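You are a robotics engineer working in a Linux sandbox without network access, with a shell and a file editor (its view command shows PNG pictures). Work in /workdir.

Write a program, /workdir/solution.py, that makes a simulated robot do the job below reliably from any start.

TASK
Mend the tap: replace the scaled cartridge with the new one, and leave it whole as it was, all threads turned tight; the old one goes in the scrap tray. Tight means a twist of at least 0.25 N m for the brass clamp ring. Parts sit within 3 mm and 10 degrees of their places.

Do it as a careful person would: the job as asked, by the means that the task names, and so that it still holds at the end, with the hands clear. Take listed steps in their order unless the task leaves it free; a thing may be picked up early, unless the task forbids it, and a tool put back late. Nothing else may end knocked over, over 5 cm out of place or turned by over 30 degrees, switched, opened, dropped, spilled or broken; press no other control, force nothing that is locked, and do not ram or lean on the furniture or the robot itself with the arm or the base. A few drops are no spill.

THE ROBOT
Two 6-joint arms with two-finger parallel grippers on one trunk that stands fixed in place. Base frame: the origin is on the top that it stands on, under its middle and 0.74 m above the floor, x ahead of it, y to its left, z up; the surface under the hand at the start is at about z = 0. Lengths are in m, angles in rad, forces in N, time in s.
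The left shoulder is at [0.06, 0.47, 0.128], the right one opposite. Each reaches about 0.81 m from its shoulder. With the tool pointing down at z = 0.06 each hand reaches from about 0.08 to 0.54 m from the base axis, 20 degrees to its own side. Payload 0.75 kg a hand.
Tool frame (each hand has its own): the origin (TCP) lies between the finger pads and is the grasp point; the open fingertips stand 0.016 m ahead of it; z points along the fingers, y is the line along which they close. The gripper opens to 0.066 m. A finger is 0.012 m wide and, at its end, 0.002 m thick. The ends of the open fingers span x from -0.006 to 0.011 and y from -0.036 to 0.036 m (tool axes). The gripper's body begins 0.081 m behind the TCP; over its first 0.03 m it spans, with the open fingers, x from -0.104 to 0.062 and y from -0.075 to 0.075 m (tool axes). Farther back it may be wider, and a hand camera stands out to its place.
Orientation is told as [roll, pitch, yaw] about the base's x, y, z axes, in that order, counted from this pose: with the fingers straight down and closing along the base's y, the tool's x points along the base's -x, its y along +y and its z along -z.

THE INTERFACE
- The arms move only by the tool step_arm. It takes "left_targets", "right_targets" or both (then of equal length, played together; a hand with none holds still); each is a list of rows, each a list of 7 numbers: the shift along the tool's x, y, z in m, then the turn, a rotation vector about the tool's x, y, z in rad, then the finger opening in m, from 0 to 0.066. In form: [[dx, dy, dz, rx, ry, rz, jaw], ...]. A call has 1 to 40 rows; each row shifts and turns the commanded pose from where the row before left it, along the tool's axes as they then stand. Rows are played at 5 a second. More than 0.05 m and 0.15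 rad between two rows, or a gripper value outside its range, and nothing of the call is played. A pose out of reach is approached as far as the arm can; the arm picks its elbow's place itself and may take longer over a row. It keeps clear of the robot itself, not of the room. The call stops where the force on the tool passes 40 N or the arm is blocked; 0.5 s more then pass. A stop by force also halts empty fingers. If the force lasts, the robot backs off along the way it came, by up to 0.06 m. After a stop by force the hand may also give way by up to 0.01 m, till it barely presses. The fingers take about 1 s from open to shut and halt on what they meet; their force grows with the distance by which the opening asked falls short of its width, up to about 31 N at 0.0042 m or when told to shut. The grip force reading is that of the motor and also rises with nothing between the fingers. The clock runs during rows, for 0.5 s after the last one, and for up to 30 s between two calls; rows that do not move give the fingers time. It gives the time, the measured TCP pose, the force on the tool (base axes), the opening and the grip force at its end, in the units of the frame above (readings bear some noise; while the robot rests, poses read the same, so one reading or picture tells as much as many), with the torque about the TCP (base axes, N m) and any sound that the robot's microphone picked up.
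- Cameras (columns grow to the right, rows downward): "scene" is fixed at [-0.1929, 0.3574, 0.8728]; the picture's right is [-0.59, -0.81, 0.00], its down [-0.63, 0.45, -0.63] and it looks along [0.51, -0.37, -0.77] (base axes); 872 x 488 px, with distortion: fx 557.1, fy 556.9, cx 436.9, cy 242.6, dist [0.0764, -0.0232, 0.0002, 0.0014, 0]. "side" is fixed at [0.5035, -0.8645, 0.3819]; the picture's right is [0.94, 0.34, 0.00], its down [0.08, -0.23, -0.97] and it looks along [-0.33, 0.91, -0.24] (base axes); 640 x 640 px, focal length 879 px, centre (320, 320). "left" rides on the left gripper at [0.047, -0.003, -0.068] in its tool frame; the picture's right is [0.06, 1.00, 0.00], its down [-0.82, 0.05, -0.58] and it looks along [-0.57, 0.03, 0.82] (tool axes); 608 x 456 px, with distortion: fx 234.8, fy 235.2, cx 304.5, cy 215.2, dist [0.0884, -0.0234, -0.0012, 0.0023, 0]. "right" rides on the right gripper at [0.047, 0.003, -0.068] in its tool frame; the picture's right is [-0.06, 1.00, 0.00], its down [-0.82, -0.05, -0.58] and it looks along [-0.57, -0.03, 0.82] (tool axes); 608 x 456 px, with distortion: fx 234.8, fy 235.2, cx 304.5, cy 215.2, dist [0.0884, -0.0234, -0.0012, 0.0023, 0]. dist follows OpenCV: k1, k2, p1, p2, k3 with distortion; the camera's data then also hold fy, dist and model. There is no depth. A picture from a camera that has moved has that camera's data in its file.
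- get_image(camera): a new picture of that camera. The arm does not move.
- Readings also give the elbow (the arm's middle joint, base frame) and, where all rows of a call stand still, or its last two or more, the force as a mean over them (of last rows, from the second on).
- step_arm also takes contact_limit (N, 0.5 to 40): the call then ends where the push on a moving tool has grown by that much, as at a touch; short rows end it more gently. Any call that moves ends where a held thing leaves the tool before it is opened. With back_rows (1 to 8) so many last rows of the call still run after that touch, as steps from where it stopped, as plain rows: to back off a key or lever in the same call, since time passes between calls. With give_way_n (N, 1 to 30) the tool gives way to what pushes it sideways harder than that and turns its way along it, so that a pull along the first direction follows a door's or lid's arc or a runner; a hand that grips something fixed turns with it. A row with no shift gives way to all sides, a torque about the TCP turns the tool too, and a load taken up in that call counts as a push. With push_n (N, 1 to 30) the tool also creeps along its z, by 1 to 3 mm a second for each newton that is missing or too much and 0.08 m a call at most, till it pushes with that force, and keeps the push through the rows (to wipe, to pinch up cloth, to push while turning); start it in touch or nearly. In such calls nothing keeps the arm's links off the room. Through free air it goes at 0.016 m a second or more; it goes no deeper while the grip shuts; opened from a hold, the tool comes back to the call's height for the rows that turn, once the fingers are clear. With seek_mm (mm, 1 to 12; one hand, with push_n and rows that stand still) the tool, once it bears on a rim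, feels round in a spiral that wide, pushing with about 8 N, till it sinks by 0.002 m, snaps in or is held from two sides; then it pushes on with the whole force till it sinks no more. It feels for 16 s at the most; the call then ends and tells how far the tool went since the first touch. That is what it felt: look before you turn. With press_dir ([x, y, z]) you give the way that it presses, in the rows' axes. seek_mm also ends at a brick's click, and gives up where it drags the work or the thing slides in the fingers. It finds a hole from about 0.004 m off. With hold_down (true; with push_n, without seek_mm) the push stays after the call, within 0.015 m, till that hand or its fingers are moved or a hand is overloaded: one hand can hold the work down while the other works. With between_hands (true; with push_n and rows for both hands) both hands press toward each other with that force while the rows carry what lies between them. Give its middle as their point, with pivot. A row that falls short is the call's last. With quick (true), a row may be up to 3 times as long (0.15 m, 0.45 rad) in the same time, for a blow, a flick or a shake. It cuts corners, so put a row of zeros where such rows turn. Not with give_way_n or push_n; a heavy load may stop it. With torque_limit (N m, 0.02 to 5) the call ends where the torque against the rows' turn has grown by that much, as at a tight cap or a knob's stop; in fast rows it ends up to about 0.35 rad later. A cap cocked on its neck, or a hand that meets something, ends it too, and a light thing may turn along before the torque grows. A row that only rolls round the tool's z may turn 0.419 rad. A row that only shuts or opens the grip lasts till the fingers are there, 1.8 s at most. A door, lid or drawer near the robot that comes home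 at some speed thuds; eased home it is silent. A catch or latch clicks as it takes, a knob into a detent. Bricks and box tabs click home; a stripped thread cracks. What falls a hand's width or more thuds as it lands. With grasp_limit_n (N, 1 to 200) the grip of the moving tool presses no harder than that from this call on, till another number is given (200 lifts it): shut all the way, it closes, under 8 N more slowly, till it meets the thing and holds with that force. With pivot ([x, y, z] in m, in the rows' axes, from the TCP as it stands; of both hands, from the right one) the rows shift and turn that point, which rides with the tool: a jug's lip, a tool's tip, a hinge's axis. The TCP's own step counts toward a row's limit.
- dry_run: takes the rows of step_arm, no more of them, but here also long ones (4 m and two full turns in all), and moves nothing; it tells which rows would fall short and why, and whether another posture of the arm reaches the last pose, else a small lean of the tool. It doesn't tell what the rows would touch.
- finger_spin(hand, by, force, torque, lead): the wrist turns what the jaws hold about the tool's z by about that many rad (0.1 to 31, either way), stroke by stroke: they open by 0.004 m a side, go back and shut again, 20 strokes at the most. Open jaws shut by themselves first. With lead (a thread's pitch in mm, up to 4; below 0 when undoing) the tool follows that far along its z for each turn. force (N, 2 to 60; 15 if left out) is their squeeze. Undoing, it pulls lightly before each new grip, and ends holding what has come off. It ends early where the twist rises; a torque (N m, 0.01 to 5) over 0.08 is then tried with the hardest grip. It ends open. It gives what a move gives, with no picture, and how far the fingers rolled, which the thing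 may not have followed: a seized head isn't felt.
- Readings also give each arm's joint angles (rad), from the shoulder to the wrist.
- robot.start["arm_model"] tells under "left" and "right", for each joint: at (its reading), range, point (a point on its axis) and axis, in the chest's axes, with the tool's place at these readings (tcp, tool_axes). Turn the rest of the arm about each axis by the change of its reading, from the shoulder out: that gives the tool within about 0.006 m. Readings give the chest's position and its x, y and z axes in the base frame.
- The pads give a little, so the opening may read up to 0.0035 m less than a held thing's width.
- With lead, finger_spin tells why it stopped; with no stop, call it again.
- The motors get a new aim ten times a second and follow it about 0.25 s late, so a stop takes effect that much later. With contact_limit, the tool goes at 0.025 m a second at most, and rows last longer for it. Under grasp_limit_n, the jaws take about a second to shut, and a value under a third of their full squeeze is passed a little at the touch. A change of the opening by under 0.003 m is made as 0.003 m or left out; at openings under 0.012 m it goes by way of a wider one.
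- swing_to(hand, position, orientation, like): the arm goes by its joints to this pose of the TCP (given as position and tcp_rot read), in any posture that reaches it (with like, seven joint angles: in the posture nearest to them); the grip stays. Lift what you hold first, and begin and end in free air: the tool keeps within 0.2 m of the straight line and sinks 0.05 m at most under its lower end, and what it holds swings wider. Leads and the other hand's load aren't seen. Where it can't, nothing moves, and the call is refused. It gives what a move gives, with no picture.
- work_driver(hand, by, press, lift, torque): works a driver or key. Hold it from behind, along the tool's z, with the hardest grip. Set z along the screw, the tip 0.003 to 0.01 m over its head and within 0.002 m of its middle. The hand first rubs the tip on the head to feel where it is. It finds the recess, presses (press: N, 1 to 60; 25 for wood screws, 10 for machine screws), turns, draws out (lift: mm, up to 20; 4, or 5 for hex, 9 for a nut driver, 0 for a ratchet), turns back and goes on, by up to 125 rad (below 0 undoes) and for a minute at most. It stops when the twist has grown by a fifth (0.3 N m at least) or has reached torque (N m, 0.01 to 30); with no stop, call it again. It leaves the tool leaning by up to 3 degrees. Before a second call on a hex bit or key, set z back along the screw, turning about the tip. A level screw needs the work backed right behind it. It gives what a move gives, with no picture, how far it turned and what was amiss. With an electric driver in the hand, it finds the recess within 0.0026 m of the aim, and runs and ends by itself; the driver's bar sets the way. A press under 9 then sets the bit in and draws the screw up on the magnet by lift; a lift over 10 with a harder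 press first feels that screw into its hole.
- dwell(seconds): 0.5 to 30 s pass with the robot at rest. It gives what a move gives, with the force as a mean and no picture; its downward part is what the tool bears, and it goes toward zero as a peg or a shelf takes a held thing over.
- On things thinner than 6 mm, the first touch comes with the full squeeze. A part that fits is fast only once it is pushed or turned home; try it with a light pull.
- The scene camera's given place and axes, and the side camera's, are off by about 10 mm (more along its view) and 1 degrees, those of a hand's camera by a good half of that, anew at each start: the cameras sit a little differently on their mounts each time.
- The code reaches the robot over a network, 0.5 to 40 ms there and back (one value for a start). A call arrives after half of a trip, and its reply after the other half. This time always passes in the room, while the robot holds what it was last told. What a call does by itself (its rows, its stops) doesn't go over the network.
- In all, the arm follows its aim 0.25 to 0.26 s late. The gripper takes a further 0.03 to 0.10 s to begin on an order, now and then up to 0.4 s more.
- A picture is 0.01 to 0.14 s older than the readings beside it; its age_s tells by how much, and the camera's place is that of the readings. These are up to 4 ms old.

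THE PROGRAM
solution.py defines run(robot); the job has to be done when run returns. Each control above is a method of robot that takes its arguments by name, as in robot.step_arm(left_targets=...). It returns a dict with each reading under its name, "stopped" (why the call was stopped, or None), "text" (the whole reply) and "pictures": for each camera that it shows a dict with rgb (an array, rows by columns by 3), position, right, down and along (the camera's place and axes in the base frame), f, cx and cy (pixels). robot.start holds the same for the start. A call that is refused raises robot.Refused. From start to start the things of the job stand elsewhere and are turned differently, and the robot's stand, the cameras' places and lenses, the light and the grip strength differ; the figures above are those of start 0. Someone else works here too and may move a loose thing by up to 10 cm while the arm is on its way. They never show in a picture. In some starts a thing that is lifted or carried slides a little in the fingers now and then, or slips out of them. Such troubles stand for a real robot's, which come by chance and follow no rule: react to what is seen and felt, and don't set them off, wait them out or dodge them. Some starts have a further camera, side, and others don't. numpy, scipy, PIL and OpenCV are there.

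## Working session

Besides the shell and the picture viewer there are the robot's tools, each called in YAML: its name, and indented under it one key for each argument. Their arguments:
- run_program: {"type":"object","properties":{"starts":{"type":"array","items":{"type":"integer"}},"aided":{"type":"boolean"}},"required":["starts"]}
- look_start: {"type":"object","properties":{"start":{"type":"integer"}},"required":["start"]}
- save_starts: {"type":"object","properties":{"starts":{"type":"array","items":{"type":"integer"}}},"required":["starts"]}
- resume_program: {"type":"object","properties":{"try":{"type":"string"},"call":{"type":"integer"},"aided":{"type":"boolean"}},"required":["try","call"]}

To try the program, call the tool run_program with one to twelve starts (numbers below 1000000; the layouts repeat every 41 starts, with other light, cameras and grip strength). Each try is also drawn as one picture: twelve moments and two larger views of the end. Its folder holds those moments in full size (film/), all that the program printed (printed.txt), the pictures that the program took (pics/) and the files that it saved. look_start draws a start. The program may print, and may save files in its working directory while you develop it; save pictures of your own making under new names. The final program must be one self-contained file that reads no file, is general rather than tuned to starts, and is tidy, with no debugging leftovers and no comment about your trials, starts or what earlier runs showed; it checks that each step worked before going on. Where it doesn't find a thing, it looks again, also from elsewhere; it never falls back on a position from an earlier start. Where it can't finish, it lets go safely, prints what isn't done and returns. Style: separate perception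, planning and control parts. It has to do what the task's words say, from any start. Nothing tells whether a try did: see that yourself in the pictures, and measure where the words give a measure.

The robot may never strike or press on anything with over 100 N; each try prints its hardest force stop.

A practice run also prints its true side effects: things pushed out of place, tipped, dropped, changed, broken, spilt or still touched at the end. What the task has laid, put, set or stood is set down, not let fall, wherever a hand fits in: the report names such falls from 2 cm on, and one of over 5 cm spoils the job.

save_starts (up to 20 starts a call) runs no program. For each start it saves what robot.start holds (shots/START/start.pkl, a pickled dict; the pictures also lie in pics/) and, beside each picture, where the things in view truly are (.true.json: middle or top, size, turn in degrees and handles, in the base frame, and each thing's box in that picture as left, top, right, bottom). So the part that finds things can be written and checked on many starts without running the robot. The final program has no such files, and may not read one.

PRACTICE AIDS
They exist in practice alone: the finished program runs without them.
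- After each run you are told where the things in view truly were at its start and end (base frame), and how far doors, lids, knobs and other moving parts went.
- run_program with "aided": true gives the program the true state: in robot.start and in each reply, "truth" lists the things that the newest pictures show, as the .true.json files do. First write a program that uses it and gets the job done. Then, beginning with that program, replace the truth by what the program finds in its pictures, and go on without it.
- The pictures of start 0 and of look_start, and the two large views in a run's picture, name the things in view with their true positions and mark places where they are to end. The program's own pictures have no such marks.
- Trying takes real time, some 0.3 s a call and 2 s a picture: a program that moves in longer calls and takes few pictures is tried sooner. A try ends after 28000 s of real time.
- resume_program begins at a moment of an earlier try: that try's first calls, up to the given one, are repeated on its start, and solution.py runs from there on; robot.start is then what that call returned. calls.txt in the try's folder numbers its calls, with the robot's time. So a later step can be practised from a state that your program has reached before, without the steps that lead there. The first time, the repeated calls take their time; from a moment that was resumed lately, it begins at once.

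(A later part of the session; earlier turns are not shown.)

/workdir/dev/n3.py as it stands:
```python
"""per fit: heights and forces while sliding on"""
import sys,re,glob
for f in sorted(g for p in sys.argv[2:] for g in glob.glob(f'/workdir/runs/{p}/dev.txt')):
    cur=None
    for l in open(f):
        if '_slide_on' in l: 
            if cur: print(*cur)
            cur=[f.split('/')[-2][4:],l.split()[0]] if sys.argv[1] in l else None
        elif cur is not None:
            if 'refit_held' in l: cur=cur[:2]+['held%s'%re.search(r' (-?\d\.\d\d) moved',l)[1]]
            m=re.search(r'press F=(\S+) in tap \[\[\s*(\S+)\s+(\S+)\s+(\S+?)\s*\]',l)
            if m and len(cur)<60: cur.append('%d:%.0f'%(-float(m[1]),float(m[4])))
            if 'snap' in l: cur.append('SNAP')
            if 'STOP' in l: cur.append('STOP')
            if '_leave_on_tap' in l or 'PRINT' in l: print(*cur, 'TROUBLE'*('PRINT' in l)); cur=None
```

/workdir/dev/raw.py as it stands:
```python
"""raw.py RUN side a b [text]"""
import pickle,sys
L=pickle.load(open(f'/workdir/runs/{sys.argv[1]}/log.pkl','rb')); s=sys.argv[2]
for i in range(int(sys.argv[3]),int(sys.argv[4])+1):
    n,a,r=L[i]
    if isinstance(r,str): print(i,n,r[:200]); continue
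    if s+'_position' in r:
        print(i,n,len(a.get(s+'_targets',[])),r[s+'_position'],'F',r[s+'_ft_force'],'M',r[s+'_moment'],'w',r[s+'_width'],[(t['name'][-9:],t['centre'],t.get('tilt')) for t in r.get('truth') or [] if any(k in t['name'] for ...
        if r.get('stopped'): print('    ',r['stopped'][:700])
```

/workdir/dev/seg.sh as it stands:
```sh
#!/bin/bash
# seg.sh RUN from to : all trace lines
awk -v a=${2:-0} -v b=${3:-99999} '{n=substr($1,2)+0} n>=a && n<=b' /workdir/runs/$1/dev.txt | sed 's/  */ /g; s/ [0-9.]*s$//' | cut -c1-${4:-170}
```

run_program:
  starts: [126,128,135,141,146,152,154,161,144,149,138,153]
  aided: true

```text
start 126: the program ran to its end; ended at 853 s after 501 calls; force stops 0; side effects: none; picture: runs/030_start126/film.png
truly, at the start (base frame, m): spare basin tap middle [0.22, 0.049, 0.055], turned -114.0 degrees; new cartridge middle [0.151, 0.339, 0.017], turned 96.0 degrees; chrome dome middle [0.238, 0.041, 0.117], turned -114.0 degrees; chrome lever middle [0.202, 0.057, 0.15], turned -114.0 degrees; scrap top [0.314, -0.257, 0.004], turned -96.0 degrees; tap leaflet middle [0.532, 0.119, 0.133], turned -90.0 degrees; scrap tray middle [0.314, -0.257, 0.018], turned -96.0 degrees; cartridge board middle [0.264, 0.38, 0.004], turned -75.0 degrees; blue shorts middle [0.539, -0.299, 0.033], its own corners (two of the hem, then the upper outer ends) [[0.493, -0.289, 0.001], [0.502, -0.419, 0.001], [0.607, -0.417, 0.006], [0.632, -0.269, 0.002]], the middle of its top edge [0.559, -0.375, 0.001], 18% lying open
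truly, at the end (base frame, m): spare basin tap middle [0.22, 0.049, 0.055], turned -114.0 degrees; new cartridge middle [0.237, 0.039, 0.118], turned -114.0 degrees; chrome dome middle [0.238, 0.041, 0.117], turned -117.0 degrees; chrome lever middle [0.202, 0.058, 0.15], turned -115.0 degrees; scaled cartridge middle [0.311, -0.257, 0.038], turned -148.0 degrees; scrap top [0.314, -0.257, 0.004], turned -96.0 degrees; cartridge board middle [0.264, 0.38, 0.004], turned -75.0 degrees; scrap tray middle [0.314, -0.257, 0.018], turned -96.0 degrees; blue shorts middle [0.539, -0.299, 0.033], its own corners (two of the hem, then the upper outer ends) [[0.493, -0.289, 0.001], [0.502, -0.419, 0.001], [0.607, -0.417, 0.006], [0.632, -0.269, 0.002]], the middle of its top edge [0.559, -0.375, 0.001], 18% lying open
#501 The tap is mended.

start 128: the program ran to its end; ended at 776 s after 477 calls; force stops 0; side effects: none; picture: runs/030_start128/film.png
truly, at the start (base frame, m): spare basin tap middle [0.18, 0.008, 0.055], turned -91.0 degrees; new cartridge middle [0.148, 0.183, 0.018], turned -58.0 degrees; chrome dome middle [0.2, 0.008, 0.117], turned -91.0 degrees; chrome lever middle [0.16, 0.009, 0.15], turned -91.0 degrees; scrap top [0.24, -0.192, 0.004], turned -108.0 degrees; scrap tray middle [0.24, -0.192, 0.018], turned -108.0 degrees; tap leaflet middle [0.527, 0.063, 0.133], turned -101.0 degrees; cartridge board middle [0.273, 0.263, 0.004], turned -103.0 degrees
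truly, at the end (base frame, m): spare basin tap middle [0.18, 0.009, 0.055], turned -91.0 degrees; new cartridge middle [0.2, 0.007, 0.118], turned -92.0 degrees; chrome dome middle [0.2, 0.009, 0.117], turned -91.0 degrees; chrome lever middle [0.161, 0.01, 0.15], turned -92.0 degrees; scaled cartridge middle [0.24, -0.194, 0.038], turned -91.0 degrees; scrap top [0.24, -0.192, 0.004], turned -108.0 degrees; cartridge board middle [0.273, 0.263, 0.004], turned -103.0 degrees; scrap tray middle [0.24, -0.192, 0.018], turned -108.0 degrees; blue shorts middle [0.539, -0.349, 0.033], its own corners (two of the hem, then the upper outer ends) [[0.493, -0.339, 0.001], [0.502, -0.469, 0.001], [0.607, -0.467, 0.006], [0.632, -0.319, 0.002]], the middle of its top edge [0.559, -0.425, 0.001], 18% lying open
truly, parts that move: iron heat dial turns from 0 (shut) to 270 (open) degrees: 0 at the start, 0 to 0 on the way, 0 at the end
#477 The tap is mended.

start 135: the program ran to its end; ended at 838 s after 514 calls; force stops 0; side effects: none; picture: runs/030_start135/film.png
truly, at the start (base frame, m): spare basin tap middle [0.296, 0.001, 0.055], turned -68.0 degrees; new cartridge middle [0.159, 0.338, 0.018], turned 81.0 degrees; chrome dome middle [0.314, 0.008, 0.117], turned -68.0 degrees; chrome lever middle [0.278, -0.006, 0.15], turned -68.0 degrees; scrap top [0.289, -0.354, 0.004], turned -114.0 degrees; cartridge board middle [0.268, 0.265, 0.004], turned -95.0 degrees; tap leaflet middle [0.548, -0.057, 0.133], turned -86.0 degrees; scrap tray middle [0.289, -0.354, 0.018], turned -114.0 degrees
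truly, at the end (base frame, m): spare basin tap middle [0.296, 0.001, 0.055], turned -68.0 degrees; new cartridge middle [0.315, 0.007, 0.118], turned -68.0 degrees; chrome dome middle [0.314, 0.009, 0.117], turned -69.0 degrees; chrome lever middle [0.278, -0.006, 0.15], turned -68.0 degrees; scaled cartridge middle [0.288, -0.354, 0.038], turned -115.0 degrees; scrap top [0.289, -0.354, 0.004], turned -114.0 degrees; scrap tray middle [0.289, -0.354, 0.018], turned -114.0 degrees; cartridge board middle [0.268, 0.265, 0.004], turned -95.0 degrees; iron heat dial middle [0.145, 0.784, 0.218], turned to 0.0 degrees (shut 0.0, open 270.0); blue shorts middle [0.539, -0.399, 0.033], its own corners (two of the hem, then the upper outer ends) [[0.493, -0.389, 0.001], [0.502, -0.519, 0.001], [0.607, -0.517, 0.006], [0.632, -0.369, 0.002]], the middle of its top edge [0.559, -0.475, 0.001], 18% lying open; iron middle [0.14, 0.77, 0.215], turned 70.0 degrees
truly, parts that move: iron heat dial turns from 0 (shut) to 270 (open) degrees: 0 at the start, 0 to 0 on the way, 0 at the end
#514 The tap is mended.

start 141: the program ran to its end; ended at 921 s after 574 calls; force stops 0; side effects: none; picture: runs/030_start141/film.png
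truly, at the start (base frame, m): spare basin tap middle [0.176, -0.033, 0.055], turned -75.0 degrees; new cartridge middle [0.2, 0.321, 0.016], turned -108.0 degrees; chrome dome middle [0.195, -0.028, 0.117], turned -75.0 degrees; chrome lever middle [0.157, -0.037, 0.15], turned -75.0 degrees; scrap top [0.275, -0.321, 0.004], turned -90.0 degrees; tap leaflet middle [0.536, -0.025, 0.133], turned -86.0 degrees; cartridge board middle [0.294, 0.244, 0.004], turned -109.0 degrees; scrap tray middle [0.275, -0.321, 0.018], turned -90.0 degrees; blue shorts middle [0.539, -0.399, 0.033], its own corners (two of the hem, then the upper outer ends) [[0.493, -0.389, 0.001], [0.502, -0.519, 0.001], [0.607, -0.517, 0.006], [0.632, -0.369, 0.002]], the middle of its top edge [0.559, -0.475, 0.001], 18% lying open
truly, at the end (base frame, m): spare basin tap middle [0.177, -0.033, 0.055], turned -76.0 degrees; new cartridge middle [0.196, -0.03, 0.118], turned -76.0 degrees; brass clamp ring middle [0.196, -0.028, 0.113], turned 112.0 degrees; chrome dome middle [0.196, -0.028, 0.117], turned -78.0 degrees; chrome lever middle [0.158, -0.038, 0.15], turned -76.0 degrees; scaled cartridge middle [0.275, -0.322, 0.038], turned -83.0 degrees; scrap top [0.275, -0.321, 0.004], turned -90.0 degrees; scrap tray middle [0.275, -0.321, 0.018], turned -90.0 degrees; cartridge board middle [0.294, 0.244, 0.004], turned -109.0 degrees; iron heat dial middle [0.145, 0.784, 0.218], turned to 0.0 degrees (shut 0.0, open 270.0); blue shorts middle [0.539, -0.399, 0.033], its own corners (two of the hem, then the upper outer ends) [[0.493, -0.389, 0.001], [0.502, -0.519, 0.001], [0.607, -0.517, 0.006], [0.632, -0.369, 0.002]], the middle of its top edge [0.559, -0.475, 0.001], 18% lying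 open; iron middle [0.14, 0.77, 0.215], turned 70.0 degrees
truly, parts that move: iron heat dial turns from 0 (shut) to 270 (open) degrees: 0 at the start, 0 to 0 on the way, 0 at the end
#508 Trouble: the lever does not go home.
#574 The tap is mended.

start 146: the program ran to its end; ended at 797 s after 503 calls; force stops 0; side effects: none; picture: runs/030_start146/film.png
truly, at the start (base frame, m): spare basin tap middle [0.194, -0.038, 0.055], turned -51.0 degrees; new cartridge middle [0.312, 0.292, 0.019], turned 62.0 degrees; chrome dome middle [0.209, -0.026, 0.117], turned -51.0 degrees; chrome lever middle [0.179, -0.051, 0.15], turned -51.0 degrees; scrap top [0.183, -0.256, 0.004], turned -93.0 degrees; tap leaflet middle [0.513, 0.099, 0.133], turned -88.0 degrees; scrap tray middle [0.183, -0.256, 0.018], turned -93.0 degrees; cartridge board middle [0.19, 0.314, 0.004], turned -108.0 degrees; blue shorts middle [0.489, -0.349, 0.033], its own corners (two of the hem, then the upper outer ends) [[0.443, -0.339, 0.001], [0.452, -0.469, 0.001], [0.557, -0.467, 0.006], [0.582, -0.319, 0.002]], the middle of its top edge [0.509, -0.425, 0.001], 18% lying open
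truly, at the end (base frame, m): spare basin tap middle [0.194, -0.038, 0.055], turned -51.0 degrees; new cartridge middle [0.21, -0.027, 0.118], turned -51.0 degrees; brass clamp ring middle [0.209, -0.026, 0.113], turned 154.0 degrees; chrome dome middle [0.209, -0.026, 0.117], turned -50.0 degrees; chrome lever middle [0.178, -0.05, 0.15], turned -53.0 degrees; scaled cartridge middle [0.183, -0.256, 0.038], turned -86.0 degrees; scrap top [0.183, -0.256, 0.004], turned -93.0 degrees; cartridge board middle [0.19, 0.314, 0.004], turned -108.0 degrees; scrap tray middle [0.183, -0.256, 0.018], turned -93.0 degrees; blue shorts middle [0.489, -0.349, 0.033], its own corners (two of the hem, then the upper outer ends) [[0.443, -0.339, 0.001], [0.452, -0.469, 0.001], [0.557, -0.467, 0.006], [0.582, -0.319, 0.002]], the middle of its top edge [0.509, -0.425, 0.001], 18% lying open
#503 The tap is mended.

start 152: the program ran to its end; ended at 801 s after 498 calls; force stops 0; side effects: none; picture: runs/030_start152/film.png
truly, at the start (base frame, m): spare basin tap middle [0.191, -0.022, 0.055], turned -57.0 degrees; new cartridge middle [0.326, 0.302, 0.019], turned 106.0 degrees; chrome dome middle [0.208, -0.012, 0.117], turned -57.0 degrees; chrome lever middle [0.175, -0.033, 0.15], turned -57.0 degrees; scrap top [0.257, -0.246, 0.004], turned -77.0 degrees; scrap tray middle [0.257, -0.246, 0.018], turned -77.0 degrees; tap leaflet middle [0.486, 0.06, 0.133], turned -83.0 degrees; cartridge board middle [0.223, 0.243, 0.004], turned -67.0 degrees; blue shorts middle [0.489, -0.349, 0.033], its own corners (two of the hem, then the upper outer ends) [[0.443, -0.339, 0.001], [0.452, -0.469, 0.001], [0.557, -0.467, 0.006], [0.582, -0.319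, 0.002]], the middle of its top edge [0.509, -0.425, 0.001], 18% lying open
truly, at the end (base frame, m): spare basin tap middle [0.191, -0.023, 0.055], turned -57.0 degrees; new cartridge middle [0.209, -0.013, 0.118], turned -60.0 degrees; brass clamp ring middle [0.208, -0.012, 0.113], turned 144.0 degrees; chrome dome middle [0.208, -0.012, 0.117], turned -57.0 degrees; chrome lever middle [0.175, -0.034, 0.15], turned -56.0 degrees; scaled cartridge middle [0.257, -0.247, 0.038], turned -92.0 degrees; scrap top [0.257, -0.246, 0.004], turned -77.0 degrees; scrap tray middle [0.257, -0.246, 0.018], turned -77.0 degrees; cartridge board middle [0.223, 0.243, 0.004], turned -67.0 degrees; blue shorts middle [0.489, -0.349, 0.033], its own corners (two of the hem, then the upper outer ends) [[0.443, -0.339, 0.001], [0.452, -0.469, 0.001], [0.557, -0.467, 0.006], [0.582, -0.319, 0.002]], the middle of its top edge [0.509, -0.425, 0.001], 18% lying open
#498 The tap is mended.

start 154: the program ran to its end; ended at 790 s after 486 calls; force stops 0; side effects: none; picture: runs/030_start154/film.png
truly, at the start (base frame, m): spare basin tap middle [0.184, 0.016, 0.055], turned -56.0 degrees; new cartridge middle [0.217, 0.225, 0.018], turned 4.0 degrees; chrome dome middle [0.201, 0.028, 0.117], turned -56.0 degrees; chrome lever middle [0.168, 0.005, 0.15], turned -56.0 degrees; scrap top [0.18, -0.26, 0.004], turned -106.0 degrees; tap leaflet middle [0.469, 0.068, 0.133], turned -87.0 degrees; cartridge board middle [0.276, 0.34, 0.004], turned -101.0 degrees; scrap tray middle [0.18, -0.26, 0.018], turned -106.0 degrees; blue shorts middle [0.489, -0.349, 0.033], its own corners (two of the hem, then the upper outer ends) [[0.443, -0.339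, 0.001], [0.452, -0.469, 0.001], [0.557, -0.467, 0.006], [0.582, -0.319, 0.002]], the middle of its top edge [0.509, -0.425, 0.001], 18% lying open
truly, at the end (base frame, m): spare basin tap middle [0.184, 0.016, 0.055], turned -56.0 degrees; new cartridge middle [0.201, 0.026, 0.118], turned -57.0 degrees; chrome dome middle [0.201, 0.028, 0.117], turned -56.0 degrees; chrome lever middle [0.168, 0.005, 0.15], turned -56.0 degrees; scaled cartridge middle [0.181, -0.261, 0.038], turned -90.0 degrees; scrap top [0.18, -0.26, 0.004], turned -106.0 degrees; cartridge board middle [0.276, 0.34, 0.004], turned -101.0 degrees; scrap tray middle [0.18, -0.26, 0.018], turned -106.0 degrees; blue shorts middle [0.489, -0.349, 0.033], its own corners (two of the hem, then the upper outer ends) [[0.443, -0.339, 0.001], [0.452, -0.469, 0.001], [0.557, -0.467, 0.006], [0.582, -0.319, 0.002]], the middle of its top edge [0.509, -0.425, 0.001], 18% lying open
#486 The tap is mended.

start 161: the program ran to its end; ended at 764 s after 484 calls; force stops 0; side effects: none; picture: runs/030_start161/film.png
truly, at the start (base frame, m): spare basin tap middle [0.243, -0.033, 0.055], turned -121.0 degrees; new cartridge middle [0.327, 0.361, 0.019], turned 104.0 degrees; chrome dome middle [0.26, -0.043, 0.117], turned -121.0 degrees; chrome lever middle [0.226, -0.023, 0.15], turned -121.0 degrees; scrap top [0.263, -0.306, 0.004], turned -90.0 degrees; scrap tray middle [0.263, -0.306, 0.018], turned -90.0 degrees; cartridge board middle [0.32, 0.227, 0.004], turned -59.0 degrees; tap leaflet middle [0.548, 0.013, 0.133], turned -94.0 degrees; blue shorts middle [0.539, -0.399, 0.033], its own corners (two of the hem, then the upper outer ends) [[0.493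, -0.389, 0.001], [0.502, -0.519, 0.001], [0.607, -0.517, 0.006], [0.632, -0.369, 0.002]], the middle of its top edge [0.559, -0.475, 0.001], 18% lying open
truly, at the end (base frame, m): spare basin tap middle [0.243, -0.033, 0.055], turned -121.0 degrees; new cartridge middle [0.259, -0.044, 0.118], turned -122.0 degrees; brass clamp ring middle [0.26, -0.043, 0.113], turned 69.0 degrees; chrome dome middle [0.26, -0.043, 0.117], turned -119.0 degrees; chrome lever middle [0.226, -0.023, 0.15], turned -121.0 degrees; scaled cartridge middle [0.263, -0.307, 0.038], turned -150.0 degrees; scrap top [0.263, -0.306, 0.004], turned -90.0 degrees; scrap tray middle [0.263, -0.306, 0.018], turned -90.0 degrees; cartridge board middle [0.32, 0.227, 0.004], turned -59.0 degrees; iron heat dial middle [0.145, 0.784, 0.218], turned to 0.0 degrees (shut 0.0, open 270.0); blue shorts middle [0.539, -0.399, 0.033], its own corners (two of the hem, then the upper outer ends) [[0.493, -0.389, 0.001], [0.502, -0.519, 0.001], [0.607, -0.517, 0.006], [0.632, -0.369, 0.002]], the middle of its top edge [0.559, -0.475, 0.001], 18% lying open; iron middle [0.14, 0.77, 0.215], turned 70.0 degrees
truly, parts that move: iron heat dial turns from 0 (shut) to 270 (open) degrees: 0 at the start, 0 to 0 on the way, 0 at the end
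#484 The tap is mended.

start 144: the program ran to its end; ended at 692 s after 436 calls; force stops 0; side effects: none; picture: runs/030_start144/film.png
truly, at the start (base frame, m): spare basin tap middle [0.288, -0.014, 0.055], turned -94.0 degrees; new cartridge middle [0.261, 0.332, 0.042], turned 40.0 degrees; chrome dome middle [0.308, -0.015, 0.117], turned -94.0 degrees; chrome lever middle [0.269, -0.013, 0.15], turned -94.0 degrees; scrap top [0.276, -0.339, 0.004], turned -68.0 degrees; tap leaflet middle [0.52, -0.024, 0.133], turned -95.0 degrees; scrap tray middle [0.276, -0.339, 0.018], turned -68.0 degrees; cartridge board middle [0.266, 0.292, 0.004], turned -111.0 degrees; blue shorts middle [0.539, -0.399, 0.033], its own corners (two of the hem, then the upper outer ends) [[0.493, -0.389, 0.001], [0.502, -0.519, 0.001], [0.607, -0.517, 0.006], [0.632, -0.369, 0.002]], the middle of its top edge [0.559, -0.475, 0.001], 18% lying open
truly, at the end (base frame, m): spare basin tap middle [0.288, -0.014, 0.055], turned -94.0 degrees; new cartridge middle [0.308, -0.016, 0.118], turned -94.0 degrees; brass clamp ring middle [0.308, -0.015, 0.113], turned 107.0 degrees; chrome dome middle [0.308, -0.015, 0.117], turned -94.0 degrees; chrome lever middle [0.269, -0.012, 0.15], turned -95.0 degrees; scaled cartridge middle [0.276, -0.342, 0.038], turned -90.0 degrees; scrap top [0.276, -0.339, 0.004], turned -68.0 degrees; scrap tray middle [0.276, -0.339, 0.018], turned -68.0 degrees; cartridge board middle [0.266, 0.292, 0.004], turned -111.0 degrees; iron heat dial middle [0.145, 0.784, 0.218], turned to 0.0 degrees (shut 0.0, open 270.0); iron middle [0.14, 0.77, 0.215], turned 70.0 degrees; blue shorts middle [0.539, -0.399, 0.033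], its own corners (two of the hem, then the upper outer ends) [[0.493, -0.389, 0.001], [0.502, -0.519, 0.001], [0.607, -0.517, 0.006], [0.632, -0.369, 0.002]], the middle of its top edge [0.559, -0.475, 0.001], 18% lying open
truly, parts that move: iron heat dial turns from 0 (shut) to 270 (open) degrees: 0 at the start, 0 to 0 on the way, 0 at the end
#436 The tap is mended.

start 149: the program ran to its end; ended at 693 s after 432 calls; force stops 0; side effects: none; picture: runs/030_start149/film.png
truly, at the start (base frame, m): spare basin tap middle [0.19, 0.059, 0.055], turned -59.0 degrees; new cartridge middle [0.188, 0.309, 0.037], turned -178.0 degrees; chrome dome middle [0.208, 0.069, 0.117], turned -59.0 degrees; chrome lever middle [0.174, 0.049, 0.15], turned -59.0 degrees; scrap top [0.247, -0.23, 0.004], turned -63.0 degrees; cartridge board middle [0.271, 0.324, 0.004], turned -73.0 degrees; tap leaflet middle [0.529, 0.143, 0.133], turned -91.0 degrees; scrap tray middle [0.247, -0.23, 0.018], turned -63.0 degrees; blue shorts middle [0.539, -0.299, 0.033], its own corners (two of the hem, then the upper outer ends) [[0.493, -0.289, 0.001], [0.502, -0.419, 0.001], [0.607, -0.417, 0.006], [0.632, -0.269, 0.002]], the middle of its top edge [0.559, -0.375, 0.001], 18% lying open
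truly, at the end (base frame, m): spare basin tap middle [0.192, 0.062, 0.055], turned -58.0 degrees; new cartridge middle [0.21, 0.072, 0.118], turned -58.0 degrees; chrome dome middle [0.209, 0.073, 0.117], turned -58.0 degrees; chrome lever middle [0.175, 0.052, 0.15], turned -58.0 degrees; scaled cartridge middle [0.248, -0.23, 0.038], turned -89.0 degrees; scrap top [0.247, -0.23, 0.004], turned -63.0 degrees; cartridge board middle [0.271, 0.324, 0.004], turned -73.0 degrees; scrap tray middle [0.247, -0.23, 0.018], turned -63.0 degrees; blue shorts middle [0.539, -0.299, 0.033], its own corners (two of the hem, then the upper outer ends) [[0.493, -0.289, 0.001], [0.502, -0.419, 0.001], [0.607, -0.417, 0.006], [0.632, -0.269, 0.002]], the middle of its top edge [0.559, -0.375, 0.001], 18% lying open
#432 The tap is mended.

start 138: the program ran to its end; ended at 690 s after 439 calls; force stops 0; side effects: none; picture: runs/030_start138/film.png
truly, at the start (base frame, m): spare basin tap middle [0.198, -0.061, 0.055], turned -69.0 degrees; new cartridge middle [0.336, 0.177, 0.037], turned 13.0 degrees; chrome dome middle [0.217, -0.054, 0.117], turned -69.0 degrees; chrome lever middle [0.18, -0.068, 0.15], turned -69.0 degrees; scrap top [0.274, -0.285, 0.004], turned -85.0 degrees; scrap tray middle [0.274, -0.285, 0.018], turned -85.0 degrees; tap leaflet middle [0.571, 0.044, 0.133], turned -86.0 degrees; cartridge board middle [0.318, 0.277, 0.004], turned -115.0 degrees; blue shorts middle [0.539, -0.349, 0.033], its own corners (two of the hem, then the upper outer ends) [[0.493, -0.339, 0.001], [0.502, -0.469, 0.001], [0.607, -0.467, 0.006], [0.632, -0.319, 0.002]], the middle of its top edge [0.559, -0.425, 0.001], 18% lying open
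truly, at the end (base frame, m): spare basin tap middle [0.198, -0.061, 0.055], turned -69.0 degrees; new cartridge middle [0.217, -0.056, 0.118], turned -67.0 degrees; chrome dome middle [0.217, -0.054, 0.117], turned -69.0 degrees; chrome lever middle [0.18, -0.068, 0.15], turned -69.0 degrees; scaled cartridge middle [0.276, -0.285, 0.038], turned -88.0 degrees; scrap top [0.274, -0.285, 0.004], turned -85.0 degrees; scrap tray middle [0.274, -0.285, 0.018], turned -85.0 degrees; cartridge board middle [0.318, 0.277, 0.004], turned -115.0 degrees; blue shorts middle [0.539, -0.349, 0.033], its own corners (two of the hem, then the upper outer ends) [[0.493, -0.339, 0.001], [0.502, -0.469, 0.001], [0.607, -0.467, 0.006], [0.632, -0.319, 0.002]], the middle of its top edge [0.559, -0.425, 0.001], 18% lying open; iron middle [0.14, 0.82, 0.215], turned 70.0 degrees
truly, parts that move: iron heat dial turns from 0 (shut) to 270 (open) degrees: 0 at the start, 0 to 0 on the way, 0 at the end
#439 The tap is mended.

start 153: the program ran to its end; ended at 710 s after 438 calls; force stops 0; side effects: none; picture: runs/030_start153/film.png
truly, at the start (base frame, m): spare basin tap middle [0.204, 0.039, 0.055], turned -113.0 degrees; new cartridge middle [0.394, 0.215, 0.037], turned 106.0 degrees; chrome dome middle [0.222, 0.031, 0.117], turned -113.0 degrees; chrome lever middle [0.186, 0.046, 0.15], turned -113.0 degrees; scrap top [0.263, -0.242, 0.004], turned -93.0 degrees; scrap tray middle [0.263, -0.242, 0.018], turned -93.0 degrees; cartridge board middle [0.311, 0.262, 0.004], turned -89.0 degrees; tap leaflet middle [0.564, 0.016, 0.133], turned -90.0 degrees
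truly, at the end (base frame, m): spare basin tap middle [0.204, 0.039, 0.055], turned -113.0 degrees; new cartridge middle [0.222, 0.029, 0.118], turned -113.0 degrees; chrome dome middle [0.223, 0.031, 0.117], turned -113.0 degrees; chrome lever middle [0.186, 0.046, 0.15], turned -113.0 degrees; scaled cartridge middle [0.263, -0.243, 0.038], turned -179.0 degrees; scrap top [0.263, -0.242, 0.004], turned -93.0 degrees; scrap tray middle [0.263, -0.242, 0.018], turned -93.0 degrees; cartridge board middle [0.311, 0.262, 0.004], turned -89.0 degrees; blue shorts middle [0.539, -0.399, 0.033], its own corners (two of the hem, then the upper outer ends) [[0.493, -0.389, 0.001], [0.502, -0.519, 0.001], [0.607, -0.517, 0.006], [0.632, -0.369, 0.002]], the middle of its top edge [0.559, -0.475, 0.001], 18% lying open; iron middle [0.14, 0.77, 0.215], turned 70.0 degrees
truly, parts that move: iron heat dial turns from 0 (shut) to 270 (open) degrees: 0 at the start, 0 to 0 on the way, 0 at the end
#438 The tap is mended.
```

```bash
cd /workdir && python dev/n3.py "lever" '030_*' | cut -c1-400; python dev/n3.py "dome" '030_*' | cut -c1-300; python dev/n3.py "new cartridge" '030_*' | cut -c1-300; grep -h refit_height runs/030_*/dev.txt | cut -c1-90; dev/seg.sh 030_start141 440 472; dev/seg.sh 030_start141 500 560 | grep -v "press F"
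```

```text
start126 #472 held0.50 0:13 0:8 0:7 0:3 0:2 0:2 4:2 SNAP 8:0 
start128 #442 held0.43 0:18 0:14 0:13 0:12 0:10 0:9 4:4 0:3 0:3 4:2 8:2 SNAP 12:1 
start135 #481 held0.49 0:13 0:9 0:7 0:3 0:2 4:2 8:2 SNAP 12:1 
start138 #403 held0.48 0:16 0:13 0:10 0:6 0:3 0:2 4:2 8:1 12:1 16:1 SNAP 20:0 
start141 #466 held0.48 0:15 0:11 0:8 0:8 0:5 0:2 0:2 4:2 8:1 12:1 16:-0 16:-1 20:-3 0:-3 0:-0 0:3 0:6 0:9 0:12 0:14 0:18 0:21 TROUBLE
start141 #520 held0.51 0:13 0:7 0:2 0:2 4:2 8:2 12:2 SNAP 16:1 
start144 #399 held0.55 0:14 0:13 0:10 0:7 0:2 0:2 4:1 8:2 12:1 SNAP 16:0 
start146 #470 held0.49 0:14 0:10 0:7 0:4 0:3 4:3 SNAP 8:2 
start149 #402 held0.54 0:12 0:10 0:6 0:4 0:2 0:2 4:1 8:1 SNAP 12:-0 
start152 #463 held0.47 0:14 0:9 0:6 0:4 0:2 0:2 4:1 8:1 12:0 SNAP 16:-2 
start153 #410 held0.44 0:12 0:5 0:2 0:1 4:1 SNAP 8:-1 
start154 #453 held0.50 0:12 0:8 0:6 0:3 0:2 4:2 8:2 SNAP 12:0 
start161 #445 held0.53 0:13 0:10 0:6 0:4 0:2 0:2 4:1 8:1 12:1 SNAP 16:-0 
start126 #433 held0.71 0:26 0:24 0:21 0:20 0:17 0:16 0:14 0:14 4:8 4:8 8:4 0:2 0:2 4:2 8:2 12:1 16:1 SNAP 20:1 
start128 #407 held0.64 0:26 0:23 0:19 0:17 0:16 0:14 0:12 0:9 0:8 4:4 0:1 0:1 4:0 8:0 SNAP 12:-0 
start135 #444 held0.71 0:27 0:24 0:20 0:13 0:9 0:5 0:1 0:1 4:1 8:1 12:1 16:1 SNAP 20:-0 
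start138 #366 held0.61 0:28 0:26 0:24 0:23 0:21 0:20 0:17 0:16 0:14 0:13 0:11 0:9 0:8 0:5 0:4 0:1 0:0 4:0 8:0 SNAP 12:-0 
start141 #431 held0.67 0:29 0:25 0:23 0:19 0:17 0:14 0:11 0:8 0:6 0:4 0:1 0:1 4:1 8:1 12:1 SNAP 16:-1 
start144 #363 held0.69 0:28 0:25 0:22 0:22 4:22 8:11 8:3 0:1 0:2 4:2 8:1 SNAP 12:-0 
start146 #434 held0.65 0:28 0:24 0:20 0:16 0:13 0:11 0:8 0:8 4:3 0:2 4:2 8:1 8:1 SNAP 12:-0 
start149 #371 held0.70 0:28 0:25 0:22 0:18 0:15 0:12 0:9 0:6 0:3 0:1 0:1 4:1 SNAP 8:-0 
start152 #431 held0.59 0:32 4:26 4:21 4:18 4:13 4:8 0:4 0:2 0:2 4:1 8:1 12:1 SNAP 16:0 
start153 #372 held0.62 0:23 0:18 0:15 0:14 0:12 0:10 0:10 4:8 4:7 0:7 4:3 4:0 4:0 8:0 12:0 16:0 20:0 SNAP 24:-0 
start154 #413 held0.71 0:25 0:21 0:18 0:17 0:16 0:14 0:13 0:12 4:7 0:6 4:4 4:1 4:1 8:1 12:1 16:1 SNAP 20:-0 
start161 #409 held0.62 0:25 0:21 0:17 0:15 0:14 0:13 0:11 0:9 0:8 0:5 0:3 0:2 0:2 4:1 8:2 SNAP 12:0 
start126 #236 held0.40 0:27 0:24 0:20 0:17 0:14 0:10 0:6 0:3 0:-0 0:-0 4:-0 8:-0 12:-0 
start128 #244 held0.37 0:24 0:20 0:18 0:15 0:14 4:9 4:3 4:-0 4:-0 8:-0 12:-0 
start135 #226 held0.47 0:26 0:24 0:18 0:17 0:17 4:13 4:7 4:3 4:0 4:0 8:0 12:-0 
start138 #226 held0.40 0:26 0:24 0:23 0:20 0:19 0:19 4:18 0:12 0:10 0:9 0:6 0:2 0:0 0:0 4:0 8:0 12:0 
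start141 #223 held0.41 0:26 0:20 0:18 0:15 0:13 0:11 0:10 4:6 4:2 4:0 4:0 8:0 12:0 
start144 #229 held0.47 0:28 0:25 0:21 0:20 0:19 4:17 0:15 0:13 0:12 4:8 4:7 8:0 8:-0 12:-0 
start146 #229 held0.48 0:24 0:20 0:17 0:16 0:14 4:12 4:11 4:10 8:8 8:8 12:7 0:7 4:7 8:6 12:2 12:0 12:0 
start149 #233 held0.54 0:26 0:25 0:25 4:16 0:11 0:8 0:4 0:0 0:-0 4:-0 8:-0 12:-0 
start152 #233 held0.45 0:23 0:19 0:18 0:15 0:13 0:9 0:4 0:2 0:0 0:0 4:0 8:0 12:0 
start153 #229 held0.46 0:25 0:21 0:18 0:14 0:10 0:7 0:4 0:1 0:1 4:0 8:0 12:-0 
start154 #228 held0.51 0:26 0:25 4:21 4:16 0:14 0:9 0:4 0:0 0:0 4:0 8:0 12:0 
start161 #226 held0.40 0:25 0:23 0:22 0:21 0:20 4:15 0:13 0:13 4:8 4:4 4:3 4:2 4:1 4:-0 8:-0 12:-0 
#355    refit_height new cartridge 0.56 moved [-0.3 -0.1  0.3] yaw -0.1 tilt 0.1 lean 0.2 
#328    refit_height new cartridge 0.52 moved [-0.   0.1  0.2] yaw -0.0 tilt 0.0 lean 0.2 
#340    refit_height new cartridge 0.69 moved [-0.1  0.1 -0.4] yaw 0.2 tilt 0.0 lean 0.2 y
#281    refit_height new cartridge 0.58 moved [-0.1  0.   0. ] yaw 0.0 tilt 0.0 lean 0.2 y
#341    refit_height new cartridge 0.63 moved [-0.1 -0.   0. ] yaw 0.1 tilt 0.0 lean 0.2 y
#278    refit_height new cartridge 0.65 moved [-0.2 -0.2 -0.5] yaw 0.1 tilt 0.0 lean 0.1 y
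#356    refit_height new cartridge 0.66 moved [-0.1 -0.  -0.5] yaw -3.9 tilt 0.0 lean 0.3 
#282    refit_height new cartridge 0.74 moved [-0.1 -0.   0.3] yaw -0.1 tilt 0.1 lean 0.4 
#352    refit_height new cartridge 0.63 moved [-0.1 -0.1  0.3] yaw -0.3 tilt 0.0 lean 0.2 
#281    refit_height new cartridge 0.63 moved [-0.2 -0.1  0.5] yaw 0.5 tilt 0.0 lean 0.2 y
#324    refit_height new cartridge 0.70 moved [ 0.  -0.  -0.2] yaw -0.1 tilt 0.0 lean 0.2 
#324    refit_height new cartridge 0.65 moved [-0.1 -0.1 -0.3] yaw -0.2 tilt 0.0 lean 0.2 
#442 refit_held dome 0.67 moved [0. 0.8 0.3] yaw -0.2 tilt 0.2 lean 0.6 yaw -76.0 | true@442 [0.208, 0.016, 0.195] d=[-5 1 0] yaw -78.0 tilt 1
#442 refit_in_place tap 0.75 moved [ 0.2 0.4 -0. ] yaw -0.3 tilt 0.7 lean 0.3 yaw -75.7 | true@442 [0.177, -0.033, 0.055] d=[-5 1 0] yaw -76.0 tilt 0
#447 press F=-0 in tap [[ 0.5 0.1 29. ] mm, lean [-0. -0.1], yaw 0.1] w 0.0562 Fz 5.1
#448 press F=-0 in tap [[ 0.3 -0.4 25.4] mm, lean [0.2 0. ], yaw -0.1] w 0.0562 Fz 6.1
#449 press F=-0 in tap [[ 0.5 -0.1 22.8] mm, lean [ 0.2 -0.1], yaw -0.1] w 0.0562 Fz 5.4
#450 press F=-0 in tap [[ 0.6 -0.3 18.9] mm, lean [ 0.1 -0. ], yaw -0.1] w 0.0562 Fz 5.4
#451 press F=-0 in tap [[ 0.1 0.2 16.7] mm, lean [ 0.1 -0.1], yaw 0.0] w 0.0562 Fz 5.2
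#452 press F=-0 in tap [[ 0.2 0.3 13.9] mm, lean [ 0.1 -0.1], yaw 0.0] w 0.0562 Fz 5.6
#453 press F=-0 in tap [[-0.1 0.3 11.4] mm, lean [ 0.1 -0.1], yaw 0.0] w 0.0562 Fz 5.5
#454 press F=-0 in tap [[0.2 0.1 8.3] mm, lean [ 0. -0.1], yaw 0.0] w 0.0562 Fz 4.7
#455 press F=-0 in tap [[ 0.5 -0.1 6.4] mm, lean [ 0. -0.1], yaw 0.0] w 0.0562 Fz 6.1
#456 press F=-0 in tap [[0.2 0.1 4.2] mm, lean [ 0.1 -0.1], yaw 0.0] w 0.0562 Fz 5.3
#457 press F=-0 in tap [[0.1 0.4 1.4] mm, lean [ 0.1 -0.1], yaw 0.0] w 0.0562 Fz 7.4
#458 press F=-0 in tap [[-0.2 0.6 1.1] mm, lean [ 0.4 -0.3], yaw 0.0] w 0.0562 Fz 16.5
#459 press F=-4 in tap [[-0. 0.5 1. ] mm, lean [ 0.5 -0.1], yaw -0.1] w 0.0562 Fz 17.4
#460 press F=-8 in tap [[-0. 0.5 1. ] mm, lean [ 0.5 -0.2], yaw 0.0] w 0.0562 Fz 14.7
#461 press F=-12 in tap [[0. 0.4 0.9] mm, lean [ 0.3 -0.3], yaw 0.2] w 0.0562 Fz 20.0
#462 HEARD snap
#462 press F=-16 in tap [[ 0.1 0.8 -0.8] mm, lean [ 0.5 -0.3], yaw 0.2] w 0.0562 Fz 27.7
#462 _leave_on_tap right t=754
#466 refit_in_place tap 0.62 moved [ 0.5 -0.4 0.3] yaw -0.1 tilt 0.2 lean 0.1 yaw -75.8 | true@466 [0.177, -0.033, 0.055] d=[-5 1 0] yaw -76.0 tilt 0
#466 snap_on lever t=758
#466 _slide_on lever t=758
#466 plan lever L 2.44 w 42 lean 31 roll 15; standing lean 19
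#466 plan lever R 0.49 w 42 lean 11 roll -20; standing lean 0
#469 refit_in_place lever 0.56 moved [-0.1 -0. -0. ] yaw 0.0 tilt 0.5 lean 11.9 yaw -149.5 | true@469 [0.122, -0.166, 0.009] d=[-3 0 -1] yaw -150.0 tilt 10
#471 refit_in_place lever 0.53 moved [ 0. -0.1 0.6] yaw -0.3 tilt 0.4 lean 11.9 yaw -149.8 | true@471 [0.122, -0.166, 0.009] d=[-3 0 -1] yaw -150.0 tilt 10
#472 pinch lever 0.0395 force 33.4
#500 _back_out right . t=795
#508 PRINT Trouble: the lever does not go home.
#508 put_aside right t=802
#512 refit_held lever 0.49 moved [-0.3 0.7 4. ] yaw 4.8 tilt 1.6 lean 12.1 yaw -145.0 | true@512 [0.121, -0.167, 0.038] d=[-3 0 0] yaw -145.0 tilt 10
#512 set_down right . t=808
#520 refit_in_place lever 0.54 moved [ 0.1 0.5 -0.1] yaw 0.8 tilt 0.9 lean 11.4 yaw -149.2 | true@520 [0.123, -0.166, 0.009] d=[-3 0 -1] yaw -149.0 tilt 10
#520 snap_on lever t=816
#520 _slide_on lever t=816
#520 _study tap t=816
#532 refit_in_place tap 0.72 moved [-0.4 0.1 -0.5] yaw 0.2 tilt 0.1 lean 0.0 yaw -75.9 | true@532 [0.177, -0.033, 0.055] d=[-5 0 0] yaw -76.0 tilt 0
#532 study tap 0.72 moved [-0.4 0.1 -0.5] yaw 0.2 tilt 0.1 lean 0.0 yaw -75.9 | true@532 [0.177, -0.033, 0.055] d=[-5 0 0] yaw -76.0 tilt 0
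#532 _study lever t=838
#544 rummage_on_table lever 0.59 moved [-0.5 -0.5 1.2] yaw -0.4 tilt 3.7 lean 14.0 yaw -149.9 | true@544 [0.123, -0.166, 0.009] d=[-3 -1 -1] yaw -149.0 tilt 10
#544 locate lever 0.59 moved [-0.5 -0.5 1.2] yaw -0.4 tilt 3.7 lean 14.0 yaw -149.9 | true@544 [0.123, -0.166, 0.009] d=[-3 -1 -1] yaw -149.0 tilt 10
#544 study lever 0.59 moved [-0.2 -0.4 0.9] yaw -0.3 tilt 2.0 lean 13.3 yaw -149.6 | true@544 [0.123, -0.166, 0.009] d=[-3 -1 -1] yaw -149.0 tilt 10
#544 plan lever L 2.45 w 42 lean 32 roll -4; standing lean 19
#544 plan lever R 0.51 w 42 lean 4 roll -25; standing lean 10
#547 refit_in_place lever 0.54 moved [ 0. -0.1 -0.1] yaw 0.2 tilt 1.0 lean 12.4 yaw -149.4 | true@547 [0.123, -0.166, 0.009] d=[-3 -1 -1] yaw -149.0 tilt 10
#551 refit_in_place lever 0.52 moved [ 0.3 0.3 -0.1] yaw 0.1 tilt 0.7 lean 11.8 yaw -149.3 | true@551 [0.123, -0.166, 0.009] d=[-3 0 -1] yaw -149.0 tilt 10
#552 pinch lever 0.0407 force 32.5
#556 refit_held lever 0.51 moved [-0.1 -0. 0.3] yaw -0.2 tilt 0.2 lean 0.3 yaw -76.2 | true@556 [0.113, -0.037, 0.19] d=[-5 0 0] yaw -76.0 tilt 2
#556 refit_in_place tap 0.81 moved [ 0.4 -0.1 0.1] yaw -0.1 tilt 0.1 lean 0.1 yaw -76.0 | true@556 [0.177, -0.033, 0.055] d=[-5 0 0] yaw -76.0 tilt 0
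```

```bash
cd /workdir && dev/seg.sh 030_start141 472 510; python dev/raw.py 030_start141 right 486 502 lever; dev/seg.sh 030_start146 330 357
```

```text
#472 pinch lever 0.0395 force 33.4
#476 refit_held lever 0.48 moved [-0.2 -0.2 0.3] yaw 0.5 tilt 1.3 lean 1.3 yaw -75.1 | true@476 [0.127, -0.038, 0.188] d=[-4 0 0] yaw -75.0 tilt 2
#476 refit_in_place tap 0.80 moved [-0.3 -0.4 0.6] yaw -0.4 tilt 0.1 lean 0.1 yaw -76.1 | true@476 [0.177, -0.033, 0.055] d=[-5 0 0] yaw -76.0 tilt 0
#480 press F=-0 in tap [[ 0. 0. 15.4] mm, lean [-0.1 0. ], yaw -0.1] w 0.0395 Fz 5.1
#481 press F=-0 in tap [[ 0.5 0. 11.3] mm, lean [-0.1 0. ], yaw -0.1] w 0.0395 Fz 3.2
#482 press F=-0 in tap [[-0.3 -0.2 7.9] mm, lean [0.1 0.1], yaw -0.1] w 0.0395 Fz 3.4
#483 press F=-0 in tap [[-0.2 -0.2 7.6] mm, lean [0.1 0.1], yaw -0.1] w 0.0395 Fz 3.7
#484 press F=-0 in tap [[-0. -0.2 4.8] mm, lean [0. 0.], yaw 0.0] w 0.0395 Fz 3.9
#485 press F=-0 in tap [[-0.3 -0.1 1.6] mm, lean [ 0.1 -0.1], yaw 0.0] w 0.0395 Fz 10.2
#486 press F=-0 in tap [[-0.5 0.2 1.6] mm, lean [ 0.3 -0.2], yaw -0.0] w 0.0395 Fz 15.7
#487 press F=-4 in tap [[-0.4 0.3 1.5] mm, lean [ 0.4 -0.2], yaw -0.0] w 0.0395 Fz 18.4
#488 press F=-8 in tap [[-0.3 0.3 1.3] mm, lean [ 0.4 -0.4], yaw -0.0] w 0.0395 Fz 16.7
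#489 press F=-12 in tap [[ 0.1 -0. 1.2] mm, lean [ 0.5 -0.1], yaw -0.1] w 0.0395 Fz 17.6
#490 press F=-16 in tap [[ 0.3 -0.2 -0.2] mm, lean [ 0.4 -0.1], yaw -0.4] w 0.0391 Fz 22.4
#491 press F=-16 in tap [[ 0.4 -0.2 -1.1] mm, lean [ 0.3 -0.1], yaw -0.4] w 0.0388 Fz 22.9
#492 press F=-20 in tap [[ 0.3 -0.3 -3. ] mm, lean [ 0.4 -0.1], yaw -0.3] w 0.0384 Fz 23.3
#499 press F=-0 in tap [[-0. -0.5 -2.6] mm, lean [-0.1 0. ], yaw -12.0] w 0.0384 Fz -5.2
#500 _back_out right . t=795
#501 press F=0 in tap [[-0. -0.6 -0.1] mm, lean [-0.3 -0. ], yaw -11.9] w 0.0384 Fz -9.3
#502 press F=0 in tap [[ 0.2 -0.4 3.3] mm, lean [-0.3 -0.1], yaw -11.8] w 0.0384 Fz -8.0
#503 press F=0 in tap [[ 0.1 -0.5 6. ] mm, lean [-0.3 -0.1], yaw -11.9] w 0.0384 Fz -8.7
#504 press F=0 in tap [[ 0.1 -0.3 9. ] mm, lean [-0.3 -0.1], yaw -11.9] w 0.0384 Fz -8.9
#505 press F=0 in tap [[-0.1 -0.6 12.1] mm, lean [-0.3 -0.1], yaw -11.9] w 0.0384 Fz -8.6
#506 press F=0 in tap [[ 0.4 -0.5 14. ] mm, lean [-0.5 -0. ], yaw -11.9] w 0.0384 Fz -8.5
#507 press F=0 in tap [[-0.6 -0.9 17.8] mm, lean [-0.2 0.1], yaw -11.9] w 0.0384 Fz -5.9
#508 press F=0 in tap [[-0.4 -1.1 20.7] mm, lean [-0.3 0.1], yaw -12.0] w 0.0384 Fz -8.5
#508 PRINT Trouble: the lever does not go home.
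#508 put_aside right t=802
486 step_arm 2 [0.193, -0.0261, 0.1582] F [2.4, 11.4, 15.7] M [-0.41, -0.04, -0.04] w 0.0395 [('ome lever', [0.157, -0.037, 0.151], 0)]
487 step_arm 2 [0.1931, -0.0262, 0.1581] F [3.0, 11.4, 18.4] M [-0.34, -0.03, 0.0] w 0.0395 [('ome lever', [0.158, -0.037, 0.151], 0)]
488 step_arm 2 [0.1931, -0.0263, 0.1579] F [1.2, 2.8, 16.7] M [0.23, -0.16, -0.04] w 0.0395 [('ome lever', [0.158, -0.037, 0.151], 1)]
489 step_arm 2 [0.193, -0.0267, 0.1578] F [-0.2, -0.7, 17.6] M [0.25, -0.25, 0.06] w 0.0395 [('ome lever', [0.157, -0.038, 0.151], 1)]
490 step_arm 2 [0.1929, -0.027, 0.1564] F [3.4, 6.7, 22.4] M [-0.26, 0.13, -0.07] w 0.0391 [('ome lever', [0.157, -0.039, 0.151], 0)]
491 step_arm 2 [0.1929, -0.027, 0.1555] F [4.0, 7.5, 22.9] M [-0.27, 0.09, -0.07] w 0.0388 [('ome lever', [0.158, -0.04, 0.151], 0)]
492 step_arm 2 [0.1928, -0.027, 0.1536] F [2.8, 7.6, 23.3] M [-0.27, 0.07, -0.02] w 0.0384 [('ome lever', [0.158, -0.041, 0.151], 0)]
493 step_arm 2 [0.1927, -0.027, 0.1539] F [-1.6, -4.1, -3.4] M [0.16, 0.03, 0.02] w 0.0384 [('ome lever', [0.158, -0.041, 0.151], 0)]
494 step_arm 2 [0.1928, -0.0269, 0.154] F [-0.4, -3.3, -4.9] M [0.31, -0.04, 0.04] w 0.0384 [('ome lever', [0.158, -0.041, 0.151], 0)]
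495 step_arm 2 [0.1927, -0.0269, 0.1541] F [-0.1, -2.8, -3.9] M [0.3, -0.03, 0.03] w 0.0384 [('ome lever', [0.158, -0.041, 0.151], 0)]
496 step_arm 2 [0.1927, -0.0268, 0.1542] F [-1.2, -5.5, -5.8] M [0.38, 0.03, 0.05] w 0.0384 [('ome lever', [0.158, -0.041, 0.152], 0)]
497 step_arm 2 [0.1927, -0.0268, 0.1543] F [-0.6, -4.8, -3.9] M [0.31, -0.03, 0.03] w 0.0384 [('ome lever', [0.158, -0.041, 0.152], 0)]
498 step_arm 2 [0.1927, -0.0267, 0.1545] F [-0.9, -4.5, -3.9] M [0.33, -0.06, 0.02] w 0.0384 [('ome lever', [0.158, -0.041, 0.152], 0)]
499 step_arm 3 [0.1926, -0.0262, 0.154] F [-5.2, -16.0, -5.2] M [0.18, -0.07, 0.12] w 0.0384 [('ome lever', [0.156, -0.033, 0.152], 0)]
500 step_arm 2 [0.1926, -0.0263, 0.154] F [0.9, 0.0, -3.0] M [0.05, 0.11, 0.06] w 0.0384 [('ome lever', [0.156, -0.033, 0.152], 0)]
501 step_arm 2 [0.1925, -0.0262, 0.1565] F [-0.1, -1.3, -9.3] M [0.35, -0.06, 0.01] w 0.0384 [('ome lever', [0.156, -0.033, 0.154], 0)]
502 step_arm 2 [0.1927, -0.0264, 0.1599] F [0.2, -3.3, -8.0] M [0.29, -0.01, 0.04] w 0.0384 [('ome lever', [0.156, -0.033, 0.157], 0)]
#334 press F=-0 in tap [[ 0.7 0.6 24.3] mm, lean [-0. -0.1], yaw 0.1] w 0.0333 Fz 5.9
#335 press F=-0 in tap [[ 0.6 0.8 20.1] mm, lean [ 0.1 -0.3], yaw 0.1] w 0.0333 Fz 5.9
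#336 press F=-0 in tap [[ 0.7 0.7 17.2] mm, lean [ 0.1 -0.3], yaw 0.1] w 0.0333 Fz 6.1
#337 press F=-0 in tap [[ 0.5 1. 15.5] mm, lean [ 0.2 -0.4], yaw 0.1] w 0.0333 Fz 5.4
#338 press F=-0 in tap [[ 0.1 0.9 14.5] mm, lean [ 0.3 -0.5], yaw 0.1] w 0.0333 Fz 6.3
#339 press F=-4 in tap [[ 0.6 1. 12.2] mm, lean [ 0.1 -0.5], yaw 0.3] w 0.0333 Fz 6.6
#340 press F=-4 in tap [[ 0.6 1.1 10.7] mm, lean [ 0.2 -0.5], yaw 0.0] w 0.0333 Fz 8.9
#341 press F=-4 in tap [[0.9 0.9 9.7] mm, lean [ 0. -0.4], yaw 0.0] w 0.0333 Fz 0.0
#342 press F=-8 in tap [[0.6 0.8 7.9] mm, lean [ 0. -0.2], yaw 0.0] w 0.0333 Fz 16.7
#343 press F=-8 in tap [[0.3 0.8 7.9] mm, lean [ 0.1 -0.3], yaw 0.0] w 0.0333 Fz 21.2
#344 press F=-12 in tap [[-0.2 0.8 7.4] mm, lean [ 0.5 -0.6], yaw 0.0] w 0.0336 Fz 24.6
#346 press F=-0 in tap [[-0.5 0.8 7.2] mm, lean [ 0.5 -0.6], yaw 4.1] w 0.0336 Fz -2.6
#347 press F=-4 in tap [[-0.5 0.8 7.2] mm, lean [ 0.5 -0.5], yaw 4.2] w 0.0336 Fz -2.9
#348 press F=-8 in tap [[-0.2 0.7 6.4] mm, lean [ 0.4 -0.5], yaw 4.2] w 0.0336 Fz 3.3
#349 press F=-12 in tap [[-0.2 0.8 2.5] mm, lean [ 0.2 -0.2], yaw 4.0] w 0.0336 Fz 12.9
#350 press F=-12 in tap [[1.2 2. 0.2] mm, lean [ 0. -0.6], yaw 3.9] w 0.0336 Fz 21.3
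#351 press F=-12 in tap [[1.2 2. 0.2] mm, lean [ 0.1 -0.6], yaw 3.9] w 0.0336 Fz 22.7
#351 _leave_on_tap right t=570
#355 refit_in_place tap 0.61 moved [0.1 0.4 0.2] yaw -0.0 tilt 0.7 lean 0.3 yaw -51.7 | true@355 [0.194, -0.038, 0.055] d=[10 2 0] yaw -51.0 tilt 0
#356 refit_height new cartridge 0.66 moved [-0.1 -0. -0.5] yaw -3.9 tilt 0.0 lean 0.3 yaw -51.7 | true@356 [0.211, -0.028, 0.118] d=[10 3 -1] yaw -51.0 tilt 0
#356 fit_ring t=573
#356 _slide_on clamp ring t=573
#356 plan clamp ring L none
#356 plan clamp ring R 0.82 w 50 lean 0 roll 86; standing lean 0
```

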